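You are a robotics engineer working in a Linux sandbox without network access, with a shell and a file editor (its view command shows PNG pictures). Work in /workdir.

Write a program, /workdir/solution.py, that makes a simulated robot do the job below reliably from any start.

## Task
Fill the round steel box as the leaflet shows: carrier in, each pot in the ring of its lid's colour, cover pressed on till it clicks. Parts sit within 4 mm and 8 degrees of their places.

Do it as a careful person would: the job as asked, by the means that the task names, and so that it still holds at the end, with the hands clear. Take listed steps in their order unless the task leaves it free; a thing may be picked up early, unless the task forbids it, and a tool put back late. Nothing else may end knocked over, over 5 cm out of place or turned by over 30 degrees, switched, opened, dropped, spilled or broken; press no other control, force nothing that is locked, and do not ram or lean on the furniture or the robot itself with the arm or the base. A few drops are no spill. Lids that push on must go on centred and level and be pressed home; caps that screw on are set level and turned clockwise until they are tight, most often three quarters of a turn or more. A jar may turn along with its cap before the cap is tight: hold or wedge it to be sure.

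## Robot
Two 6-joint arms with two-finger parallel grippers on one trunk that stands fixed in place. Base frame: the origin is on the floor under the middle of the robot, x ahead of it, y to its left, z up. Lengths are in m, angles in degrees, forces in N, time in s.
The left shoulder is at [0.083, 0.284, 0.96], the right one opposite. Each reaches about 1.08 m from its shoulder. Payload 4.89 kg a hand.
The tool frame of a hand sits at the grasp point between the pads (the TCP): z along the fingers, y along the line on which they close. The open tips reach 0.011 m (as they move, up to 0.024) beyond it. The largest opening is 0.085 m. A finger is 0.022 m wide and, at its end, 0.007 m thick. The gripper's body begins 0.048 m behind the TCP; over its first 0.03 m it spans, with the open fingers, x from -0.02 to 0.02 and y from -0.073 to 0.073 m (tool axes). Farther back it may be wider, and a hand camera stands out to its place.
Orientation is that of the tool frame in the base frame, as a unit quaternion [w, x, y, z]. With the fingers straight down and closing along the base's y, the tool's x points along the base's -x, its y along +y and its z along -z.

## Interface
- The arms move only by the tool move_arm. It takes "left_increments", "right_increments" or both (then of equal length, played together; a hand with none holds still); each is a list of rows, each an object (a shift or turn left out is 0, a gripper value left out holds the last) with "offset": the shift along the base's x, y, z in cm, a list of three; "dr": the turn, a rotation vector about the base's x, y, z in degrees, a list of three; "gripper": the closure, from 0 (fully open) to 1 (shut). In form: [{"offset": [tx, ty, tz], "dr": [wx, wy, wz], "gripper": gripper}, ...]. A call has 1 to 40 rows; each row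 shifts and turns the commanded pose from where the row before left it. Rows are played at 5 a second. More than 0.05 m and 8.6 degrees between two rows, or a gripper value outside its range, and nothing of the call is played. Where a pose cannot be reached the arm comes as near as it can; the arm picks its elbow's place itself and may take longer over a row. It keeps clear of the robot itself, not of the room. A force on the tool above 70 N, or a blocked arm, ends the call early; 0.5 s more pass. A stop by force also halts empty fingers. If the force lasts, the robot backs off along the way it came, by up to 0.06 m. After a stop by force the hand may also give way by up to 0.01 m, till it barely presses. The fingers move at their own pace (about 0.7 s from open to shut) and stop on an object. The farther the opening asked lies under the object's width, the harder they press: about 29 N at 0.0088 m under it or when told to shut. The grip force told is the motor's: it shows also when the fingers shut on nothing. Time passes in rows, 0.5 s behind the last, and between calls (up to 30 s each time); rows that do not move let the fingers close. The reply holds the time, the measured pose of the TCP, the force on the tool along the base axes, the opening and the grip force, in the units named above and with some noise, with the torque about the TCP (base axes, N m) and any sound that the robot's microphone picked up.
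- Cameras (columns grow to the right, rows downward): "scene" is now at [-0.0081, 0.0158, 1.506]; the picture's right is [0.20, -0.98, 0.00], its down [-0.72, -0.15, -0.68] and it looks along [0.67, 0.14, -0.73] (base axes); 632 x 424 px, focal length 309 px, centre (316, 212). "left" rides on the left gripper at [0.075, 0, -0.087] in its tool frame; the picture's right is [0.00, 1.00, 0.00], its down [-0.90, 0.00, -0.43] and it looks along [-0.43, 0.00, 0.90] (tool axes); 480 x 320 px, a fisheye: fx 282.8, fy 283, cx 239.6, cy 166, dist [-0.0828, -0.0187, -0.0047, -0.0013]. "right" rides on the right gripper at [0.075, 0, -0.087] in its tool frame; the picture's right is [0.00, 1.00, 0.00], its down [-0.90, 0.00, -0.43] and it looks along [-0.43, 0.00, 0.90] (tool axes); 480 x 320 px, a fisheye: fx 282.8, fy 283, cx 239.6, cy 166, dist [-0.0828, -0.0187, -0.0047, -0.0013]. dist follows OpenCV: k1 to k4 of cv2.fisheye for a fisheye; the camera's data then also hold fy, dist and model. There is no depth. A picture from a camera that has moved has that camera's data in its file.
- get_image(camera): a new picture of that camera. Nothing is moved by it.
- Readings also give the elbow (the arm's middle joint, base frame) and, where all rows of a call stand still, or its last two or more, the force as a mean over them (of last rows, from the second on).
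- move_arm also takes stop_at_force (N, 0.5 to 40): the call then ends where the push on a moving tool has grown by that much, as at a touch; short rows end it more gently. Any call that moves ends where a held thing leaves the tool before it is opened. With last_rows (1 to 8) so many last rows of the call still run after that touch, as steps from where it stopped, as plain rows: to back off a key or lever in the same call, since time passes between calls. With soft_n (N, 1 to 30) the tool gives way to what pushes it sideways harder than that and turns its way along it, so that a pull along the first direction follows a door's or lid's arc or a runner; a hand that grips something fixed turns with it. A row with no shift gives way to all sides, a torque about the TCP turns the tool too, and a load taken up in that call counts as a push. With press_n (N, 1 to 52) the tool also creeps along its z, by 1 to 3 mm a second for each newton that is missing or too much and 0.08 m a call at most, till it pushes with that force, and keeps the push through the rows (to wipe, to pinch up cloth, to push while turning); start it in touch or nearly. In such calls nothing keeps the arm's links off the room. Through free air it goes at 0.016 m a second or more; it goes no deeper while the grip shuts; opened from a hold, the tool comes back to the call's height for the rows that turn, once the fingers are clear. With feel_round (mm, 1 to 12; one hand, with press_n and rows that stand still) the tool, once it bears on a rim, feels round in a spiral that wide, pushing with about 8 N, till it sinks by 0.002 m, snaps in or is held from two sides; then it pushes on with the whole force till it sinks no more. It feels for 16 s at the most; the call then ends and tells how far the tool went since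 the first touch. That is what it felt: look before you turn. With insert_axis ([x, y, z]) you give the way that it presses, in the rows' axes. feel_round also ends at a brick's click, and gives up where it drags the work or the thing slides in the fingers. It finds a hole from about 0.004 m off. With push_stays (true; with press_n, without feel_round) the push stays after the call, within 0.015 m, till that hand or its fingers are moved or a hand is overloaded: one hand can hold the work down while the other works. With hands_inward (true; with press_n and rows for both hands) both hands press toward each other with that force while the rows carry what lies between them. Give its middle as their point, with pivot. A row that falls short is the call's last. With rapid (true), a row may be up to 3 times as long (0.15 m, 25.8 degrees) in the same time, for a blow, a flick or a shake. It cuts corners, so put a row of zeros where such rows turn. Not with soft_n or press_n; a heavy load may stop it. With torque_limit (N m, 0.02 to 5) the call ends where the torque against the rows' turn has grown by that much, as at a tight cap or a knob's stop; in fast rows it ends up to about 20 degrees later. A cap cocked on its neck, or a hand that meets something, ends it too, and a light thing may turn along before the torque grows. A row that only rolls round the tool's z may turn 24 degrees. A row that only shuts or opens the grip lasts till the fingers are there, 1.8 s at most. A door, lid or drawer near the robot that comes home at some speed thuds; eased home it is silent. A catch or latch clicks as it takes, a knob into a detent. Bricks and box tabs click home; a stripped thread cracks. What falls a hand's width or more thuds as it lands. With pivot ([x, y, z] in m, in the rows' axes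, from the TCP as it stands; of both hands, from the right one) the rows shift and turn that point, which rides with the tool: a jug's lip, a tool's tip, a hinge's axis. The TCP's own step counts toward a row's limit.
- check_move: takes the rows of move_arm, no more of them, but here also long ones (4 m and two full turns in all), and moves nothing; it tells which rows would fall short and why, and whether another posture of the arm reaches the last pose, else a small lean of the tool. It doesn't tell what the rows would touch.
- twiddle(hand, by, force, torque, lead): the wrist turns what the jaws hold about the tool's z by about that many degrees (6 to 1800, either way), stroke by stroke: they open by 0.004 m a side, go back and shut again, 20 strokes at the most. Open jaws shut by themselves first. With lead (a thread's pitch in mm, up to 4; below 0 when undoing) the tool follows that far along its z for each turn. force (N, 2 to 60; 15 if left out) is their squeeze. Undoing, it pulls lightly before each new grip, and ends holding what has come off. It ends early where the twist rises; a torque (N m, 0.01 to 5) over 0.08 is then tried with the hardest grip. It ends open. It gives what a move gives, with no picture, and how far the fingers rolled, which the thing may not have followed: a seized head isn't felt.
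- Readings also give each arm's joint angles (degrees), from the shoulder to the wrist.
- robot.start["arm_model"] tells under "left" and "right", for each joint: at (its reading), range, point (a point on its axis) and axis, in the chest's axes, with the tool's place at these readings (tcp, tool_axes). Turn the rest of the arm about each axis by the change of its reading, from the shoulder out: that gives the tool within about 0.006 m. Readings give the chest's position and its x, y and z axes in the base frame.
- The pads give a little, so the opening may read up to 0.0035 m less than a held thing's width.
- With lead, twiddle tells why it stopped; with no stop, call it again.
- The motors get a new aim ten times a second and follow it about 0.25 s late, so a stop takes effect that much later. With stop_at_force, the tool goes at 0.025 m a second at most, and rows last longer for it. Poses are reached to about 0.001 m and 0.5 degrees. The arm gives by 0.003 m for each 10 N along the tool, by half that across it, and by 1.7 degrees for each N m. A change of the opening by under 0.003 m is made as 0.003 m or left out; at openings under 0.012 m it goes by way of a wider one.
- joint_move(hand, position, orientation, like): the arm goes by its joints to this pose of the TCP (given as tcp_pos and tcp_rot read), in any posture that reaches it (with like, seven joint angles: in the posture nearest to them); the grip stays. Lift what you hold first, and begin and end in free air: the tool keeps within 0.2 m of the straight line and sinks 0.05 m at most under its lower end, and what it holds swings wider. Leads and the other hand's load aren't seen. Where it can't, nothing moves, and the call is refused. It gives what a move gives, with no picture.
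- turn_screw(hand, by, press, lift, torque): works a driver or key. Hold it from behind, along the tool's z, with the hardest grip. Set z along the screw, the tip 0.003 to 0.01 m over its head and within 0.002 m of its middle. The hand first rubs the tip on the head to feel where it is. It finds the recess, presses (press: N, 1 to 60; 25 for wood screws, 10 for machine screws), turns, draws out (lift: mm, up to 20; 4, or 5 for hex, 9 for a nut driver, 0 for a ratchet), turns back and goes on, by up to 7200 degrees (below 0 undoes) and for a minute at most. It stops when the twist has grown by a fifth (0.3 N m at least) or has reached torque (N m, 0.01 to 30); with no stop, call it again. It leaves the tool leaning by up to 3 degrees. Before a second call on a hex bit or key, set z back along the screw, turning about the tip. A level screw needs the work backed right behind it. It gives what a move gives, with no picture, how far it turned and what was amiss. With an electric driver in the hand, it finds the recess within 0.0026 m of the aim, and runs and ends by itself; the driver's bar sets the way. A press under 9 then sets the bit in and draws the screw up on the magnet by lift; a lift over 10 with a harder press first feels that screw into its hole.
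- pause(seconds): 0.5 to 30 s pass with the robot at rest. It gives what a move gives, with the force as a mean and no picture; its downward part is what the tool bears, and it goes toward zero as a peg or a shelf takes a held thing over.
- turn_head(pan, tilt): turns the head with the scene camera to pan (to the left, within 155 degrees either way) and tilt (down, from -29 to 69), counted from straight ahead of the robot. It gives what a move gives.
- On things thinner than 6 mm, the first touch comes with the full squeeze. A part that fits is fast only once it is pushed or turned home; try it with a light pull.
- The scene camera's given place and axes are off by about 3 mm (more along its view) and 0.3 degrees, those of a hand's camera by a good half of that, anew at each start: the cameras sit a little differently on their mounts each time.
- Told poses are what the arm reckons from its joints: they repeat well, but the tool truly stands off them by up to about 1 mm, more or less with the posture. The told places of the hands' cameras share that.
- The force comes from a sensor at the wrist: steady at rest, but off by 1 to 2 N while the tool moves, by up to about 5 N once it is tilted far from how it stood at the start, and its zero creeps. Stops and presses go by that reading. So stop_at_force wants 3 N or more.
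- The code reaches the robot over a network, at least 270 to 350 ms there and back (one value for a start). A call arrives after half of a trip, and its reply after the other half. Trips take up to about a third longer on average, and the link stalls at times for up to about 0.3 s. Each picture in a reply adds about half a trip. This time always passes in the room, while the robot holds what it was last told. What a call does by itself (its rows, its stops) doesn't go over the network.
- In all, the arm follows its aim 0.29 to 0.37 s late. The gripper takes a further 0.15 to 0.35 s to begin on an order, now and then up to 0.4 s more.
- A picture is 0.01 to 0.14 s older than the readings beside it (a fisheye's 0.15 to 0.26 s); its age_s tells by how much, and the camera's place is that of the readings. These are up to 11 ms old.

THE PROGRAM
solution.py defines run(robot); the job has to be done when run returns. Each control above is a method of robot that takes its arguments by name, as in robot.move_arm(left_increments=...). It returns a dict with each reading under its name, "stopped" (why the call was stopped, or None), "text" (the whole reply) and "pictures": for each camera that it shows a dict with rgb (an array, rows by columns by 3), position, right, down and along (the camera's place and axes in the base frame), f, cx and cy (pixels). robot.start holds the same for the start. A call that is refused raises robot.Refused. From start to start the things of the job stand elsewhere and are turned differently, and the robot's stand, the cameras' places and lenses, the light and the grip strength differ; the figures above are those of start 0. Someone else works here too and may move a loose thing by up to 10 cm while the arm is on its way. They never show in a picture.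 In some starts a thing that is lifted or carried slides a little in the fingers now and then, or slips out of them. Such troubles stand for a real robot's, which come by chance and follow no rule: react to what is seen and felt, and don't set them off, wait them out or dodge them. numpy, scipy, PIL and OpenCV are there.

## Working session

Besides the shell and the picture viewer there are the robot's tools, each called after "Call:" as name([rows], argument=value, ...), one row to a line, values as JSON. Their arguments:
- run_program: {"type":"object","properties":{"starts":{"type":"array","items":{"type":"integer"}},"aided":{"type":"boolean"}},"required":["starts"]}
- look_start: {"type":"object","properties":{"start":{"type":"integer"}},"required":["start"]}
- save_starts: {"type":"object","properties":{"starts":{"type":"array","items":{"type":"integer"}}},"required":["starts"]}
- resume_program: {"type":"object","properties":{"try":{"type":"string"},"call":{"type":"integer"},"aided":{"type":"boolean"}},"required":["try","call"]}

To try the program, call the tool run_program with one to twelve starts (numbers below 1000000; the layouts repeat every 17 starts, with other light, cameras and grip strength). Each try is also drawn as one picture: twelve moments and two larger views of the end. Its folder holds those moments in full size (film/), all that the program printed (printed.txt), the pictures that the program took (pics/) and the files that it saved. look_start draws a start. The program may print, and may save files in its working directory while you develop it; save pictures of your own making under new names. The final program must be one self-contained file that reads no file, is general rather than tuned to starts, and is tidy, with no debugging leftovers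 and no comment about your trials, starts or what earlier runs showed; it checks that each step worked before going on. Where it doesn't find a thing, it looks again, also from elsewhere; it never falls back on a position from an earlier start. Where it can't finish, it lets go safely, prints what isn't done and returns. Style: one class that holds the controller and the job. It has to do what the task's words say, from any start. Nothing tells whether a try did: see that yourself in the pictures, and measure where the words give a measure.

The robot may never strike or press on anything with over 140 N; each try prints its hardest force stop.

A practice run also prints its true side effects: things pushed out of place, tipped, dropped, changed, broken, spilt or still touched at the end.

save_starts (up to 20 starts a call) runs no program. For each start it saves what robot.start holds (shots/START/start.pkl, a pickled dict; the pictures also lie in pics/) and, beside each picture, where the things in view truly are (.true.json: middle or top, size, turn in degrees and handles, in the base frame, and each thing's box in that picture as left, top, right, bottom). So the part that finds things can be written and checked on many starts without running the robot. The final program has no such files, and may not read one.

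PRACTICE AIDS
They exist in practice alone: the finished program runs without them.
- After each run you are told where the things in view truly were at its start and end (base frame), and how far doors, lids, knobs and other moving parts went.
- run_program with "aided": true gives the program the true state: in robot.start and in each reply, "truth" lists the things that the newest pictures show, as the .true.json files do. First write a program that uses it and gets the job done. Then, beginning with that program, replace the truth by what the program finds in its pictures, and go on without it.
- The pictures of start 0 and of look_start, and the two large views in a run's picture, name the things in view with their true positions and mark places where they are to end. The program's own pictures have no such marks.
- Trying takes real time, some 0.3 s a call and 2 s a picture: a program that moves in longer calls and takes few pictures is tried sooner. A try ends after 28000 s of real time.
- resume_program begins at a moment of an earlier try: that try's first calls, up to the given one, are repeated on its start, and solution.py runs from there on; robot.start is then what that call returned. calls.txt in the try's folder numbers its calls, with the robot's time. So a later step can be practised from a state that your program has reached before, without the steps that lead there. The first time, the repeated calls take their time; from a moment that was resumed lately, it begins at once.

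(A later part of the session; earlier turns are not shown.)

```bash
cd /workdir; ls; ls dev; wc -l dev/p1.py dev/p2.py; cat dev/build.sh; cat dev/p1.py
```

```text
dev
m0.png
m1.png
m2.png
m3.png
pics
runs
shots
solution.py
start0
a1.py
a2.py
a3.py
base.py
build.sh
c1.py
c10.py
c11.py
c12.py
c2.py
c3.py
c4.py
c5.py
c6.py
c7.py
c8.py
c9.py
cal.pkl
cal8.pkl
cases.py
d3.py
data.py
data2.py
e1.py
e2.py
ev.py
ev.sh
hook_drop.py
hook_views.py
landed.pkl
main.py
mont.py
p1.py
p2.py
pm.py
pots.pkl
t1.py
t2.py
tail.py
tum.py
tum2.py
v.py
vis.py
  573 dev/p1.py
  633 dev/p2.py
 1206 total
#!/bin/bash
cd /workdir; cat dev/p1.py dev/p2.py > dev/main.py; cat dev/main.py dev/tail.py "$@" > solution.py; python -c "import solution"
"""Fill the round steel box as the leaflet shows: carrier, six pots, cover.

Every part is round, so it is found by fitting its circles to the edges in a picture.
Poses are 4x4 matrices in the base frame; a part's frame sits at the middle of its foot, z up.
Lengths are in m, angles in degrees, forces in N.
"""
from contextlib import suppress
from types import SimpleNamespace

import cv2
import numpy as np
from numpy.linalg import inv, norm
from scipy import ndimage
from scipy.spatial.transform import Rotation

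UP = np.array([0.0, 0.0, 1.0])
HANDS = ('left', 'right')
USUAL_TABLE_HEIGHT = 0.74

# The rings in the leaflet's order of filling, with their angles; white lies toward the leaflet.
RINGS = {'green': 150, 'white': 90, 'brown': 30, 'red': -30, 'blue': -90, 'yellow': -150}
ORDER = ('carrier', *RINGS, 'cover')
# The share of red, green and blue that each colour takes out of white.
DYES = {'green': (0.73, 0.47, 0.65), 'white': (0.04, 0.03, 0.0), 'brown': (0.54, 0.69, 0.77),
        'red': (0.30, 0.74, 0.73), 'blue': (0.77, 0.60, 0.27), 'yellow': (0.09, 0.26, 0.79)}
RING_PITCH, PLATE_HEIGHT, BOX_FLOOR, COVER_SEAT = 0.056, 0.0205, 0.0038, 0.028
HOVER = 0.07


# ---------------------------------------------------------------- geometry

def unit(angle):
    """Level unit vector(s) at this heading."""
    a = np.radians(angle)
    return np.stack([np.cos(a), np.sin(a), 0 * a], -1)


def heading(vector):
    return np.degrees(np.arctan2(vector[..., 1], vector[..., 0]))


def wrap(angle):
    return (angle + 180) % 360 - 180


def turned(vector):
    """Rotation matrix of a rotation vector."""
    return cv2.Rodrigues(np.radians(np.asarray(vector, float)))[0]


def turn_between(a, b):
    """Rotation vector that takes the axes of pose a to those of pose b."""
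    return Rotation.from_matrix(b[..., :3, :3] @ a[:3, :3].T).as_rotvec(degrees=True)


def frame(origin, axes=np.eye(3)):
    """Pose(s) from origin(s) and axes."""
    origin, axes = np.asarray(origin, float), np.asarray(axes, float)
    pose = np.zeros(np.broadcast_shapes(origin.shape[:-1], axes.shape[:-2]) + (4, 4))
    pose[..., :3, :3], pose[..., :3, 3], pose[..., 3, 3] = axes, origin, 1
    return pose


def apply(pose, points):
    return points @ pose[:3, :3].T + pose[:3, 3]


def raised(pose, height):
    return frame(height * UP) @ pose


def apart(a, b):
    """Level distance between two poses."""
    return norm(a[..., :2, 3] - b[..., :2, 3], axis=-1)


def lean(pose):
    """Angle between a part's axis and the vertical."""
    return np.degrees(np.arccos(np.clip(pose[2, 2], -1, 1)))


def spun(pose, angle):
    """The pose turned about its own axis."""
    return pose @ frame([0, 0, 0], turned([0, 0, angle]))


def nudged(pose, change, pivot):
    """The pose shifted and turned (three values each) about the point pivot over its foot."""
    about = apply(pose, pivot * UP)
    return frame(about + change[:3], turned(change[3:6])) @ frame(-about) @ pose


def levelled(pose):
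    """The pose turned upright by the shortest way."""
    axis = np.cross(pose[:3, 2], UP)
    return frame(pose[:3, 3], turned(axis / (norm(axis) + 1e-12) * lean(pose)) @ pose[:3, :3])


def tool_axes(yaw, tilt=0.0, roll=0.0):
    """Fingers down with the camera on the side away from yaw; a tilt below 0 brings it on top."""
    angles = np.stack(np.broadcast_arrays(yaw, np.negative(tilt), roll), -1)
    return Rotation.from_euler('ZYX', angles, degrees=True).as_matrix() * [-1, 1, -1]


# ---------------------------------------------------------------- arm and hand

CAMERA_MOUNT = frame([0.075, 0, -0.087], turned([0, -25.5, 0]) @ turned([0, 0, 90]))


def posture(hand, tools):
    """The arm's stretch, its last joint's angle and the middle of its wrist at these tool poses."""
    side = 1 if hand == 'left' else -1
    shoulder = np.array([0.06, 0.42 * side, 0.96])
    fingers, front = tools[..., :3, 2], -tools[..., :3, 0]
    wrist = tools[..., :3, 3] - 0.242 * fingers - shoulder
    span = np.maximum(norm(wrist[..., :2], axis=-1), 0.135)
    plane = heading(wrist) + side * np.degrees(np.arcsin(0.134 / span))
    link = np.cross(fingers, unit(plane + 90))
    bend = norm(link, axis=-1)
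    link /= bend[..., None] + 1e-12
    joint = wrist - 0.1 * link
    stretch = np.hypot((joint * unit(plane)).sum(-1), joint[..., 2])
    roll = np.degrees(np.arctan2((np.cross(front, link) * fingers).sum(-1), (link * front).sum(-1)))
    reachable = (stretch < 0.803) & (span > 0.27) & (np.abs(roll) < 168) & (bend > 0.4)
    return SimpleNamespace(reachable=reachable, yaw=plane + roll, wrist=joint + shoulder)


def tool_path(hand, start, end, shares):
    """Tool poses between two, turning the way round that the last joint allows."""
    angles = []
    for pose in (start, end):
        yaw, pitch, roll = Rotation.from_matrix(pose[:3, :3] * [-1, 1, -1]).as_euler('ZYX', degrees=True)
        near = posture(hand, pose).yaw
        angles.append(np.array([near + wrap(yaw - near), -pitch, roll]))
    shares = np.asarray(shares)[:, None]
    between = angles[0] + shares * (angles[1] - angles[0])
    return frame(start[:3, 3] + shares * (end - start)[:3, 3], tool_axes(*between.T))


def parking_pose(hand):
    return frame([0.38, 0.42 if hand == 'left' else -0.42, 1.05], tool_axes(0))


def way_out(tools):
    """The steepest way up on which the open fingers pass a part; it rises by 1."""
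    across = tools[..., :3, 1]
    way = UP - across[..., 2:] * across
    return way / np.maximum(way[..., 2:], 0.5)


def tip_length(opening):
    """How far the fingertips reach beyond the TCP."""
    return np.interp(opening, [0, 0.025, 0.047, 0.06, 0.075, 0.085], [0.024, 0.0235, 0.0215, 0.019, 0.015, 0.011])


def hand_spheres(opening):
    """Rows of x, y, z, radius that fill out the hand, in the tool frame."""
    y, tip = opening / 2, tip_length(opening)
    finger = [(-0.007, y + 0.004, tip - 0.004, 0.0045), (0.007, y + 0.004, tip - 0.004, 0.0045),
              (-0.005, y + 0.007, tip - 0.022, 0.008), (0.005, y + 0.007, tip - 0.022, 0.008),
              (0, y + 0.014, tip - 0.045, 0.014), (0, 0.05, -0.068, 0.024)]
    body = [(0.075, 0, -0.095, 0.028), (0, 0, -0.075, 0.027), (0, 0, -0.115, 0.045), (0, 0, -0.17, 0.05),
            (0, 0, -0.242, 0.065)]
    return np.vstack([finger, np.multiply(finger, [1, -1, 1, 1]), body])


def finger_corners(tool, opening, holding):
    """Corner points of the pads and links, as far as they hide something from the hand's camera."""
    y, tip = opening / 2, tip_length(opening)
    pad = [(y, tip + 0.001), (y + 0.008, tip + 0.001), (y + 0.015, tip - 0.022), (y, tip - 0.04)]
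    link = [(y + 0.002, tip - 0.04), (y + 0.024, tip - 0.038), (0.052 + 0.4 * y, -0.06), (0.012, -0.06)]
    return [apply(tool, np.array([(x, side * v, z) for v, z in corners for x in (0.002 if holding else -depth, depth)]))
            for side in (-1, 1) for corners, depth in ((pad, 0.012), (link, 0.016))]


# ---------------------------------------------------------------- the parts

def arc(eye, radius, height, layer, count, sign=1, low=-np.inf, high=np.inf, centre=(0, 0, 0)):
    """Points of a level circle where its side faces the eye by a slope between low and high.

    The picture layer rises outward across the circle, or inward with sign -1.
    """
    out = unit(np.arange(count) * 360 / count)
    points = centre + radius * out + height * UP
    facing = ((eye - points) * out).sum(1) / (eye[2] - height + 1e-9)
    keep = (facing > low) & (facing < high)
    return SimpleNamespace(points=points[keep], along=sign * np.cross(UP, out[keep]), layer=layer)


def flanks(eye, radius, bottom, top):
    """Points of the two straight outlines of a cylinder; the more end-on it is seen, the fewer."""
    off_axis = max(norm(eye[:2]), radius)
    count = int(700 * (top - bottom) * np.clip(2 * off_axis / norm(eye - top * UP) - 1, 0, 1))
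    out = unit(heading(eye) + np.array([-1, 1]) * np.degrees(np.arccos(radius / off_axis)))
    points = (radius * out + np.linspace(bottom, top, count)[:, None, None] * UP).reshape(-1, 3)
    return SimpleNamespace(points=points, along=np.tile(UP, (len(points), 1)), layer='tone')


def box_edges(eye):
    return [arc(eye, 0.0942, 0.0264, 'warm', 120, low=-0.6), arc(eye, 0.0904, 0.033, 'warm', 120, high=-0.6),
            arc(eye, 0.088, 0.034, 'tone', 60)]


def carrier_edges(eye):
    rings = [arc(eye, 0.0274, PLATE_HEIGHT, 'pale', 36, centre=RING_PITCH * unit(angle))
             for colour, angle in RINGS.items() if colour != 'white']
    return [arc(eye, 0.0851, PLATE_HEIGHT, 'pale', 108, sign=-1, high=0.2)] + rings


def pot_edges(eye):
    over_lid = np.append(eye[:2], max(eye[2], 0.05))
    return [arc(eye, 0.0229, 0.0573, 'tone', 72, high=0), arc(over_lid, 0.0231, 0.0418, 'tone', 60, low=0.05),
            arc(eye, 0.0225, 0.0008, 'tone', 48, low=0.1), flanks(eye, 0.0232, 0.043, 0.056),
            flanks(eye, 0.0225, 0.003, 0.039)]


def cover_edges(eye):
    return [arc(eye, 0.0139, 0.066, 'light', 48, high=0.1), arc(eye, 0.0901, 0.0432, 'tone', 90, high=0),
            arc(eye, 0.0938, 0, 'tone', 90, low=0), arc(eye, 0.0904, 0, 'warm', 90, sign=-1, high=0),
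            arc(eye, 0.0929, 0.006, 'warm', 60, high=0)]


# solids: inner radius, outer radius, bottom, top; grip: the TCP's height over the foot;
# entry: the foot's height over its place from which the last, guarded stretch begins.
PARTS = {
    'box': SimpleNamespace(edges=box_edges, solids=[(0.088, 0.094, 0, 0.034), (0, 0.09, 0, 0.004)]),
    'carrier': SimpleNamespace(edges=carrier_edges, solids=[(0, 0.085, 0.016, 0.021), (0, 0.011, 0.02, 0.064)],
                               grip=0.065, width=0.022, wide=0.06, release=0.05, entry=0.036),
    'cover': SimpleNamespace(edges=cover_edges, solids=[(0, 0.093, 0, 0.046), (0, 0.014, 0.046, 0.069)],
                             grip=0.0745, width=0.0275, wide=0.06, release=0.05, entry=0.016),
    **dict.fromkeys(RINGS, SimpleNamespace(edges=pot_edges, solids=[(0, 0.0235, 0, 0.058)],
                                           grip=0.054, width=0.047, wide=0.068, release=0.055, entry=0.028)),
}
LID_TOP = np.array([(x, y, 58) for x in range(-20, 21) for y in range(-20, 21) if np.hypot(x, y) < 20.5]) / 1000


def solid_corners(pose, solid):
    """Points on the two rims of one of a part's solids."""
    _, radius, bottom, top = solid
    ring = (radius + 0.001) * unit(np.arange(0, 360, 15))
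    return apply(pose, np.vstack([ring + bottom * UP, ring + top * UP]))


def side_grip(name, tilts, wide):
    """Tool poses that grip a part across its top, in its frame: a row for each tilt, all the way round."""
    part = PARTS[name]
    yaw, tilt = (a.ravel() for a in np.meshgrid(np.arange(0, 360, 5), tilts))
    axes = tool_axes(yaw, tilt)
    poses = frame(part.grip * UP - 0.012 * axes[:, :, 2] * [1, 1, 0], axes).reshape(len(tilts), -1, 4, 4)
    return SimpleNamespace(poses=poses, width=part.width, wide=wide, release=part.release)


def end_grip():
    """Tool poses that grip a lying pot between its lid and its foot."""
    out = unit(np.arange(0, 360, 5))
    poses = [frame(0.029 * UP + 0.008 * out, np.stack([np.cross(out, way), way + 0 * out, -out], -1))
             for way in (UP, -UP)]
    return SimpleNamespace(poses=np.array(poses), width=0.058, wide=0.072, release=0.068)


# ---------------------------------------------------------------- pictures

def camera_pose(picture):
    axes = np.transpose([picture[key] for key in ('right', 'down', 'along')])
    return frame(picture['position'], Rotation.from_matrix(axes).as_matrix())


def make_view(picture, pose):
    """A picture ready for measuring: its colours, the slopes of its layers and the camera."""
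    rgb = picture['rgb'].astype(np.float32)
    rgb = cv2.GaussianBlur(rgb / max(np.percentile(rgb.max(2), 80), 1), (0, 0), 0.7)
    r, g, b = cv2.split(rgb)
    grey = (r + g + b) / 3
    gain = 1 / (cv2.GaussianBlur(grey, (0, 0), 8)[..., None] + 0.15)
    layers = {'tone': (np.dstack([grey, r - g, (r + g) / 2 - b]), gain), 'light': (grey[..., None], gain),
              'pale': (rgb.min(2, keepdims=True), gain), 'warm': (((r - b) / (r + b + 0.2))[..., None], 2)}
    return SimpleNamespace(
        rgb=rgb, pose=pose, clear=np.pad(np.ones(np.subtract(grey.shape, 6), np.float32), 3),
        slopes={name: [np.gradient(layer, axis=k) * by for k in (1, 0)] for name, (layer, by) in layers.items()},
        focal=np.array([picture['f'], picture.get('fy', picture['f'])]),
        centre=np.array([picture['cx'], picture['cy']]),
        fisheye=picture['dist'] if picture.get('model') == 'fisheye' else None)


def pixels(view, points):
    """Pixel places of points given in the camera's frame."""
    xy, z = points[..., :2], points[..., 2:]
    if view.fisheye is None:
        return view.centre + view.focal * xy / np.maximum(z, 1e-3)
    r = norm(xy, axis=-1, keepdims=True) + 1e-12
    angle = np.minimum(np.arctan2(r, z), 1.3)
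    return view.centre + view.focal * xy / r * angle * np.polyval([*view.fisheye[::-1], 1], angle ** 2)


def project(view, points):
    return pixels(view, apply(inv(view.pose), points))


def sample(image, uv):
    """The image's channels at these pixel places; 0 outside of it."""
    flat = uv.reshape(-1, 2).astype(np.float32)
    grid = np.pad(flat, ((0, 256 - len(flat) % 256), (0, 0))).reshape(-1, 256, 2)
    values = cv2.remap(image, grid, None, cv2.INTER_LINEAR).reshape(grid.size // 2, -1)
    return values[:len(flat)].reshape(*uv.shape[:-1], values.shape[1])


def in_sight(view, uv):
    return sample(view.clear, uv)[..., 0] > 0.99


def masked(view, hulls):
    """The view without what these convex bodies hide."""
    clear = view.clear.copy()
    for corners in hulls:
        uv = np.clip(project(view, corners), -3000, 3000)
        cv2.fillConvexPoly(clear, cv2.convexHull(np.round(uv).astype(np.int32)), 0)
    return SimpleNamespace(**{**vars(view), 'clear': clear})


def contrast(layer, slope):
    """A change of tone counts either way; the other layers have to rise."""
    return norm(slope, axis=-1) if layer == 'tone' else slope[..., 0]


def find_edges(view, relative, contour, reach):
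    """For each point of a contour in sight: the picture's edge across it, its normal and strength."""
    uv = pixels(view, apply(relative, contour.points))
    along = pixels(view, apply(relative, contour.points + 1e-4 * contour.along)) - uv
    normal = along[:, ::-1] * [-1, 1] / (norm(along, axis=1, keepdims=True) + 1e-12)
    seen = in_sight(view, uv)
    uv, normal = uv[seen], normal[seen]
    steps = np.arange(-reach - 0.5, reach + 0.51, 0.5)
    du, dv = (sample(slope, uv[:, None] + steps[:, None] * normal[:, None]) for slope in view.slopes[contour.layer])
    profile = contrast(contour.layer, du * normal[:, None, :1] + dv * normal[:, None, 1:])
    before, here, after = profile[:, :-2], profile[:, 1:-1], profile[:, 2:]
    peaks = np.where((here >= before) & (here > after), here * (1 - 0.5 * (steps[1:-1] / reach) ** 2), 0)
    best = np.arange(len(uv)), peaks.argmax(1)
    bend = np.minimum(before[best] - 2 * here[best] + after[best], -1e-9)
    shift = steps[1 + best[1]] + 0.25 * np.clip((before[best] - after[best]) / bend, -1, 1)
    return contour.points[seen], uv + shift[:, None] * normal, normal, np.clip(peaks[best] / 0.04, 0, 1)


def refine(views, edges, pose, spread, reaches=(5, 3, 2, 2), pivot=0.0):
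    """Fit a part's edges to the views, and tell which share of them then lies on a picture's edge.

    spread says how far the part may be off in x, y, z and in the turns about them (round the
    point pivot over its foot); six more values do the same for the camera on its mount.
    """
    spread = np.pad(np.array(spread, float), (0, 12 - len(spread)))
    free = np.eye(12)[spread > 0] * spread

    def poses(x):
        change = x @ free
        return nudged(pose, change, pivot), frame(change[6:9], turned(change[9:]))

    def relatives(x):
        part, mount = poses(x)
        return [inv(view.pose @ mount) @ part for view in views]

    def misses(x):
        return np.concatenate([((pixels(view, apply(relative, points)) - uv) * normal).sum(1)
                               for view, relative, (points, uv, normal, _) in zip(views, relatives(x), found)])

    x = np.zeros(len(free))
    for reach in reaches:
        found = []
        for view, relative in zip(views, relatives(x)):
            pieces = [find_edges(view, relative, contour, reach) for contour in edges(inv(relative)[:3, 3])]
            found.append([np.concatenate(column) for column in zip(*pieces)])
        strength = np.concatenate([columns[3] for columns in found])
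        miss, step = misses(x), np.zeros(len(x))
        slope = np.array([misses(x + 1e-3 * e) - miss for e in np.eye(len(x))]).T / 1e-3
        for scale in reach / np.array([2, 3, 4, 4]):
            weight = strength / (1 + ((miss + slope @ step) / scale) ** 2) ** 2
            step = -np.linalg.solve(slope.T * weight @ slope + np.eye(len(x)), slope.T @ (weight * miss) + x)
        x += step
    hits = strength * (np.abs(misses(x)) < 0.9)
    part, mount = poses(x)
    return SimpleNamespace(pose=part, mount=mount, share=hits.sum() / max(len(hits), 1), count=len(hits))


def top_slopes(view, layer, centre, cells, step):
    """A layer's slopes along x and y on a level grid round centre, and where the grid is in sight."""
    line = np.arange(-cells, cells + 1) * step
    uv = project(view, centre + np.dstack([*np.meshgrid(line, line), np.zeros((len(line), len(line)))]))
    du, dv = (sample(slope, uv) for slope in view.slopes[layer])
    clear = sample(view.clear, uv)
    ways = [np.gradient(uv, axis=axis).astype(np.float32) for axis in (1, 0)]
    return [(du * d[..., :1] + dv * d[..., 1:]) * clear / (norm(d, axis=-1, keepdims=True) + 1e-6)
            for d in ways] + [clear[..., 0]]


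def candidates(view, edges, pose, half, step, most):
    """The level shifts of a pose, up to half either way, at which its edges get the most votes."""
    eye, cells = view.pose[:3, 3], int(half / step)
    contours = [contour for contour in edges(apply(inv(pose), eye)) if len(contour.points)]
    votes = seen = np.zeros((2 * cells + 1, 2 * cells + 1), np.float32)
    for contour in contours:
        rays = apply(pose, np.array([contour.points, contour.points + 1e-3 * contour.along])) - eye
        depth = rays[0, :, 2].mean()
        points, ahead = (eye + rays * depth / np.minimum(rays[..., 2:], -0.01))[..., :2]
        ways = (ahead - points) / (norm(ahead - points, axis=1, keepdims=True) + 1e-12)
        shifts = np.clip(np.round((points - pose[:2, 3]) / step), -150, 150).astype(int)
        border = np.abs(shifts).max()
        centre = np.append(pose[:2, 3], eye[2] + depth)
        dx, dy, clear = top_slopes(view, contour.layer, centre, cells + border, step)
        for (i, j), (c, s) in zip(shifts + border, ways.astype(np.float32)):
            window = np.s_[j:j + len(votes), i:i + len(votes)]
            across = contrast(contour.layer, s * dx[window] - c * dy[window])
            along = np.abs(contrast(contour.layer, c * dx[window] + s * dy[window]))
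            votes, seen = votes + np.clip((across - along) / 0.05, 0, 1), seen + clear[window]
    votes = votes / np.maximum(seen, 1 + 0.5 * sum(len(contour.points) for contour in contours))
    peaks = np.argwhere((votes == ndimage.maximum_filter(votes, 7)) & (votes > 0.15))
    peaks = peaks[np.argsort(-votes[tuple(peaks.T)])][:most]
    return [(votes[j, i], frame([(i - cells) * step, (j - cells) * step, 0]) @ pose) for j, i in peaks]


def best_fit(view, edges, poses, half, step, spread, most=3, **options):
    """The best fit among the best candidates round several first guesses."""
    found = [candidate for pose in poses for candidate in candidates(view, edges, pose, half, step, most)]
    found = [pose for _, pose in sorted(found, key=lambda candidate: -candidate[0])[:most]] or poses[:1]
    fits = [refine([view], edges, pose, spread, **options) for pose in found]
    return max(fits, key=lambda fit: fit.share * min(fit.count, 100))


def dye_misses(colour, white):
    """How far a colour is from each of the six; a sheen only thins a dye."""
    taken = 1 - colour / np.maximum(white, 1e-3)
    return {name: norm(taken - np.multiply(dye, np.clip(taken @ dye / np.dot(dye, dye), 0.4, 1.15)))
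            for name, dye in DYES.items()}


def lid_colour(view, pose):
    """The colour of the lid there and how clearly its label strip shows; (None, 0) if it is no lid."""
    uv = project(view, apply(pose, LID_TOP))
    seen = in_sight(view, uv)
    if seen.mean() < 0.7:
        return None, 0
    points, rgb = LID_TOP[seen], sample(view.rgb, uv[seen])
    plane = np.column_stack([points[:, :2], np.ones(len(points))])
    strips = []
    for angle in range(0, 180, 10):
        across, along = np.abs(points @ unit(angle)), np.abs(points @ unit(angle + 90))
        beside = across > 0.0095
        light = plane @ np.linalg.lstsq(plane[beside], np.log(rgb[beside].mean(1) + 0.01), rcond=None)[0]
        even = rgb / np.exp(light - light.mean())[:, None]
        lid, label = even[beside], even[(across < 0.0055) & (along < 0.018)]
        colour = np.median(lid, 0)
        plain, marked = (norm(patch - colour, axis=1).mean() / (norm(colour) + 1e-3) for patch in (lid, label))
        strips.append((marked, plain, colour, label))
    marked, plain, colour, label = max(strips, key=lambda strip: strip[0] - strip[1])
    paper = label[label.min(1) >= np.percentile(label.min(1), 75)].mean(0)
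    name, miss = min(dye_misses(colour, paper).items(), key=lambda item: item[1])
    labelled = marked > max(3 * plain, 0.08) and plain < 0.14 and paper.min() > max(0.5, 0.7 * paper.max())
    return (name, marked / (plain + 0.01)) if labelled and miss < (0.22 if name == 'white' else 0.1) else (None, 0)


def lid_likeness(rgb, name):
    """How much each colour looks like this lid in light or shade, from 0 to 1."""
    off = np.log(rgb + 0.03) - np.log(np.subtract(1.03, DYES[name]), dtype=np.float32)
    shade = off.mean(-1)
    return 1 / (1 + (((off - shade[..., None]) ** 2).sum(-1) + 0.08 * shade ** 2) / 0.03)


def lid_spots(view, name, points):
    """Up to two of these points at which edges and this lid's colour gather, each with its score."""
    clear = cv2.erode(view.clear, np.ones((7, 7)))
    like = ndimage.grey_opening(cv2.GaussianBlur(lid_likeness(view.rgb, name), (0, 0), 1), 7)
    busy = np.clip(norm(np.dstack(view.slopes['tone']), axis=-1) / 0.1, 0, 1) ** 2
    both = np.prod([cv2.GaussianBlur(layer * clear, (0, 0), 9) for layer in (like, busy)], 0)
    scores = sample(both, project(view, points))[:, 0]
    first = scores.argmax()
    second = (scores * (norm(points - points[first], axis=1) > 0.05)).argmax()
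    return [(scores[i], points[i]) for i in (first, second) if scores[i] > 0.035]


def wall_likeness(view, name, pose):
    """How much the side of a lid at this pose shows that lid's colour."""
    eye = np.append(apply(inv(pose), view.pose[:3, 3])[:2], 0.15)
    wall = np.vstack([arc(eye, 0.023, height, None, 36, low=0.02).points for height in (0.045, 0.05, 0.055)])
    uv = project(view, apply(pose, wall))
    like = lid_likeness(sample(view.rgb, uv[in_sight(view, uv)]), name)
    return like.sum() / max(len(like), 1)


def tumbled(point, pivot, tilts):
    """Poses that lean every way round by these tilts, with the point pivot of their axis at heights over point."""
    return [frame(point + height * UP - pivot * axes[:, 2], axes)
            for tilt, heights in tilts.items() for height in heights
            for axes in map(turned, tilt * unit(np.linspace(0, 360, tilt // 3 + 5 * (tilt > 0) + 1, endpoint=False)))]


def fallen_pot(views, name, point):
    """The pose of a pot that lies on the table or rests on something near point; None if there is none."""
    def merit(fit):
        return fit.share * np.sqrt(np.mean([wall_likeness(view, name, fit.pose) for view in views]))

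    def search(tilts, spread):
        found = [(votes * np.sqrt(wall_likeness(views[-1], name, pose)), pose) for guess in tumbled(point, 0.05, tilts)
                 for votes, pose in candidates(views[-1], pot_edges, guess, 0.036, 0.002, 2)]
        found.sort(key=lambda candidate: -candidate[0])
        fits = [refine(views, pot_edges, pose, spread, pivot=0.04) for _, pose in found[:10]]
        for fit in sorted(fits, key=merit)[-3:]:
            # The filling has edges of its own, so the fit is shaken to get it off them.
            for change in 0.6 * np.random.default_rng(0).normal(size=(25, 6)) * spread:
                other = refine(views, pot_edges, nudged(fit.pose, change, 0.04), spread, (3, 2, 2), 0.04)
                fit = max(fit, other, key=lambda fit: fit.share)
            if fit.share > 0.58 and merit(fit) > 0.38:
                yield fit

    lying = search({89: [0.0237]}, [0.005, 0.005, 0, 0, 0, 8])
    propped = search({0: [0.05, 0.075, 0.112], 30: [0.06], 60: [0.05], 90: [0.048, 0.085]}, [0.005] * 3 + [8] * 3)
    fits = [(merit(fit) + 0.03, fit.pose) for fit in lying] + [(merit(fit), fit.pose) for fit in propped]
    return max(fits, key=lambda fit: fit[0], default=(0, None))[1]


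def fallen_disc(views, name, point):
    """The pose of the carrier or the cover where it rests askew near point; None if it isn't there."""
    edges, turns = PARTS[name].edges, (0, 20, 40) if name == 'carrier' else (0,)
    guesses = tumbled(point, 0, {0: [0, 0.02, 0.06], 10: [0.015, 0.035], 20: [0.03, 0.05]})
    spread = [0.005, 0.005, 0.005, 8, 8, 5]
    pose = best_fit(views[-1], edges, [spun(guess, turn) for guess in guesses for turn in turns], 0.09, 0.003,
                    spread, most=8, reaches=(9, 7, 5, 3, 2, 2)).pose
    pose = sort_rings(views[-1], pose) if name == 'carrier' else pose
    fit = pose is not None and refine(views, edges, pose, spread)
    return fit.pose if fit and fit.share > 0.55 and fit.count > 150 else None


def sort_rings(view, pose):
    """The carrier's pose turned by sixths till its rings show their colours; None if they don't."""
    circle = unit(np.arange(0, 360, 10))

    def shade(radius, angle):
        uv = project(view, apply(pose, RING_PITCH * unit(angle) + radius * circle + PLATE_HEIGHT * UP))
        uv = uv[in_sight(view, uv)]
        return np.median(sample(view.rgb, uv), 0) if len(uv) > 8 else None

    rings = {angle: (shade(0.0261, angle), shade(0.031, angle)) for angle in RINGS.values()}
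    rings = {angle: dye_misses(ring, plate) for angle, (ring, plate) in rings.items()
             if ring is not None and plate is not None}
    costs = {turn: sum(rings[wrap(angle + turn)][name] for name, angle in RINGS.items() if wrap(angle + turn) in rings)
             for turn in range(0, 360, 60)}
    best, second = sorted(costs, key=costs.get)[:2]
    return spun(pose, best) if costs[best] < 0.7 * costs[second] else None


def lettering(view, pose):
    """The sharpest edges on a lid's top as a contour, to know that lid's place again."""
    points = LID_TOP[in_sight(view, project(view, apply(pose, LID_TOP)))]
    relative = inv(view.pose) @ pose

    def light(shift):
        return sample(view.rgb, pixels(view, apply(relative, points + shift))).mean(1)

    slope = np.stack([light(step) - light(-step) for step in 2e-4 * np.eye(3)[:2]] + [0 * points[:, 0]], 1)
    sharpest = np.argsort(-norm(slope, axis=1))[:80]
    out = slope[sharpest] / (norm(slope[sharpest], axis=1, keepdims=True) + 1e-9)
    contour = SimpleNamespace(points=points[sharpest], along=np.cross(UP, out), layer='light')
    _, uv, normal, _ = find_edges(view, relative, contour, 1.5)
    here, ahead = (pixels(view, apply(relative, contour.points + step * out)) for step in (0, 1e-4))
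    shift = ((uv - here) * normal).sum(1) / np.maximum(((ahead - here) * normal).sum(1), 1e-3)
    contour.points = contour.points + 1e-4 * shift[:, None] * out
    return contour


def straight_edge(view, centre, angles, distances, half, measure):
    """Heading, distance from centre and height of the greatest step in colour along a straight, level line."""
    along = np.linspace(-half, half, 60)[:, None] * unit(angles + 90)[:, None, None]
    points = centre + distances[:, None, None] * unit(angles)[:, None, None] + along
    shade = np.log(sample(view.rgb, project(view, points)) + 0.1)
    steps = measure(np.clip(shade[:, 6:] - shade[:, :-6], -0.7, 0.7).mean(2))
    i, j = np.unravel_index(steps.argmax(), steps.shape)
    return angles[i], distances[j + 3], steps[i, j]
```

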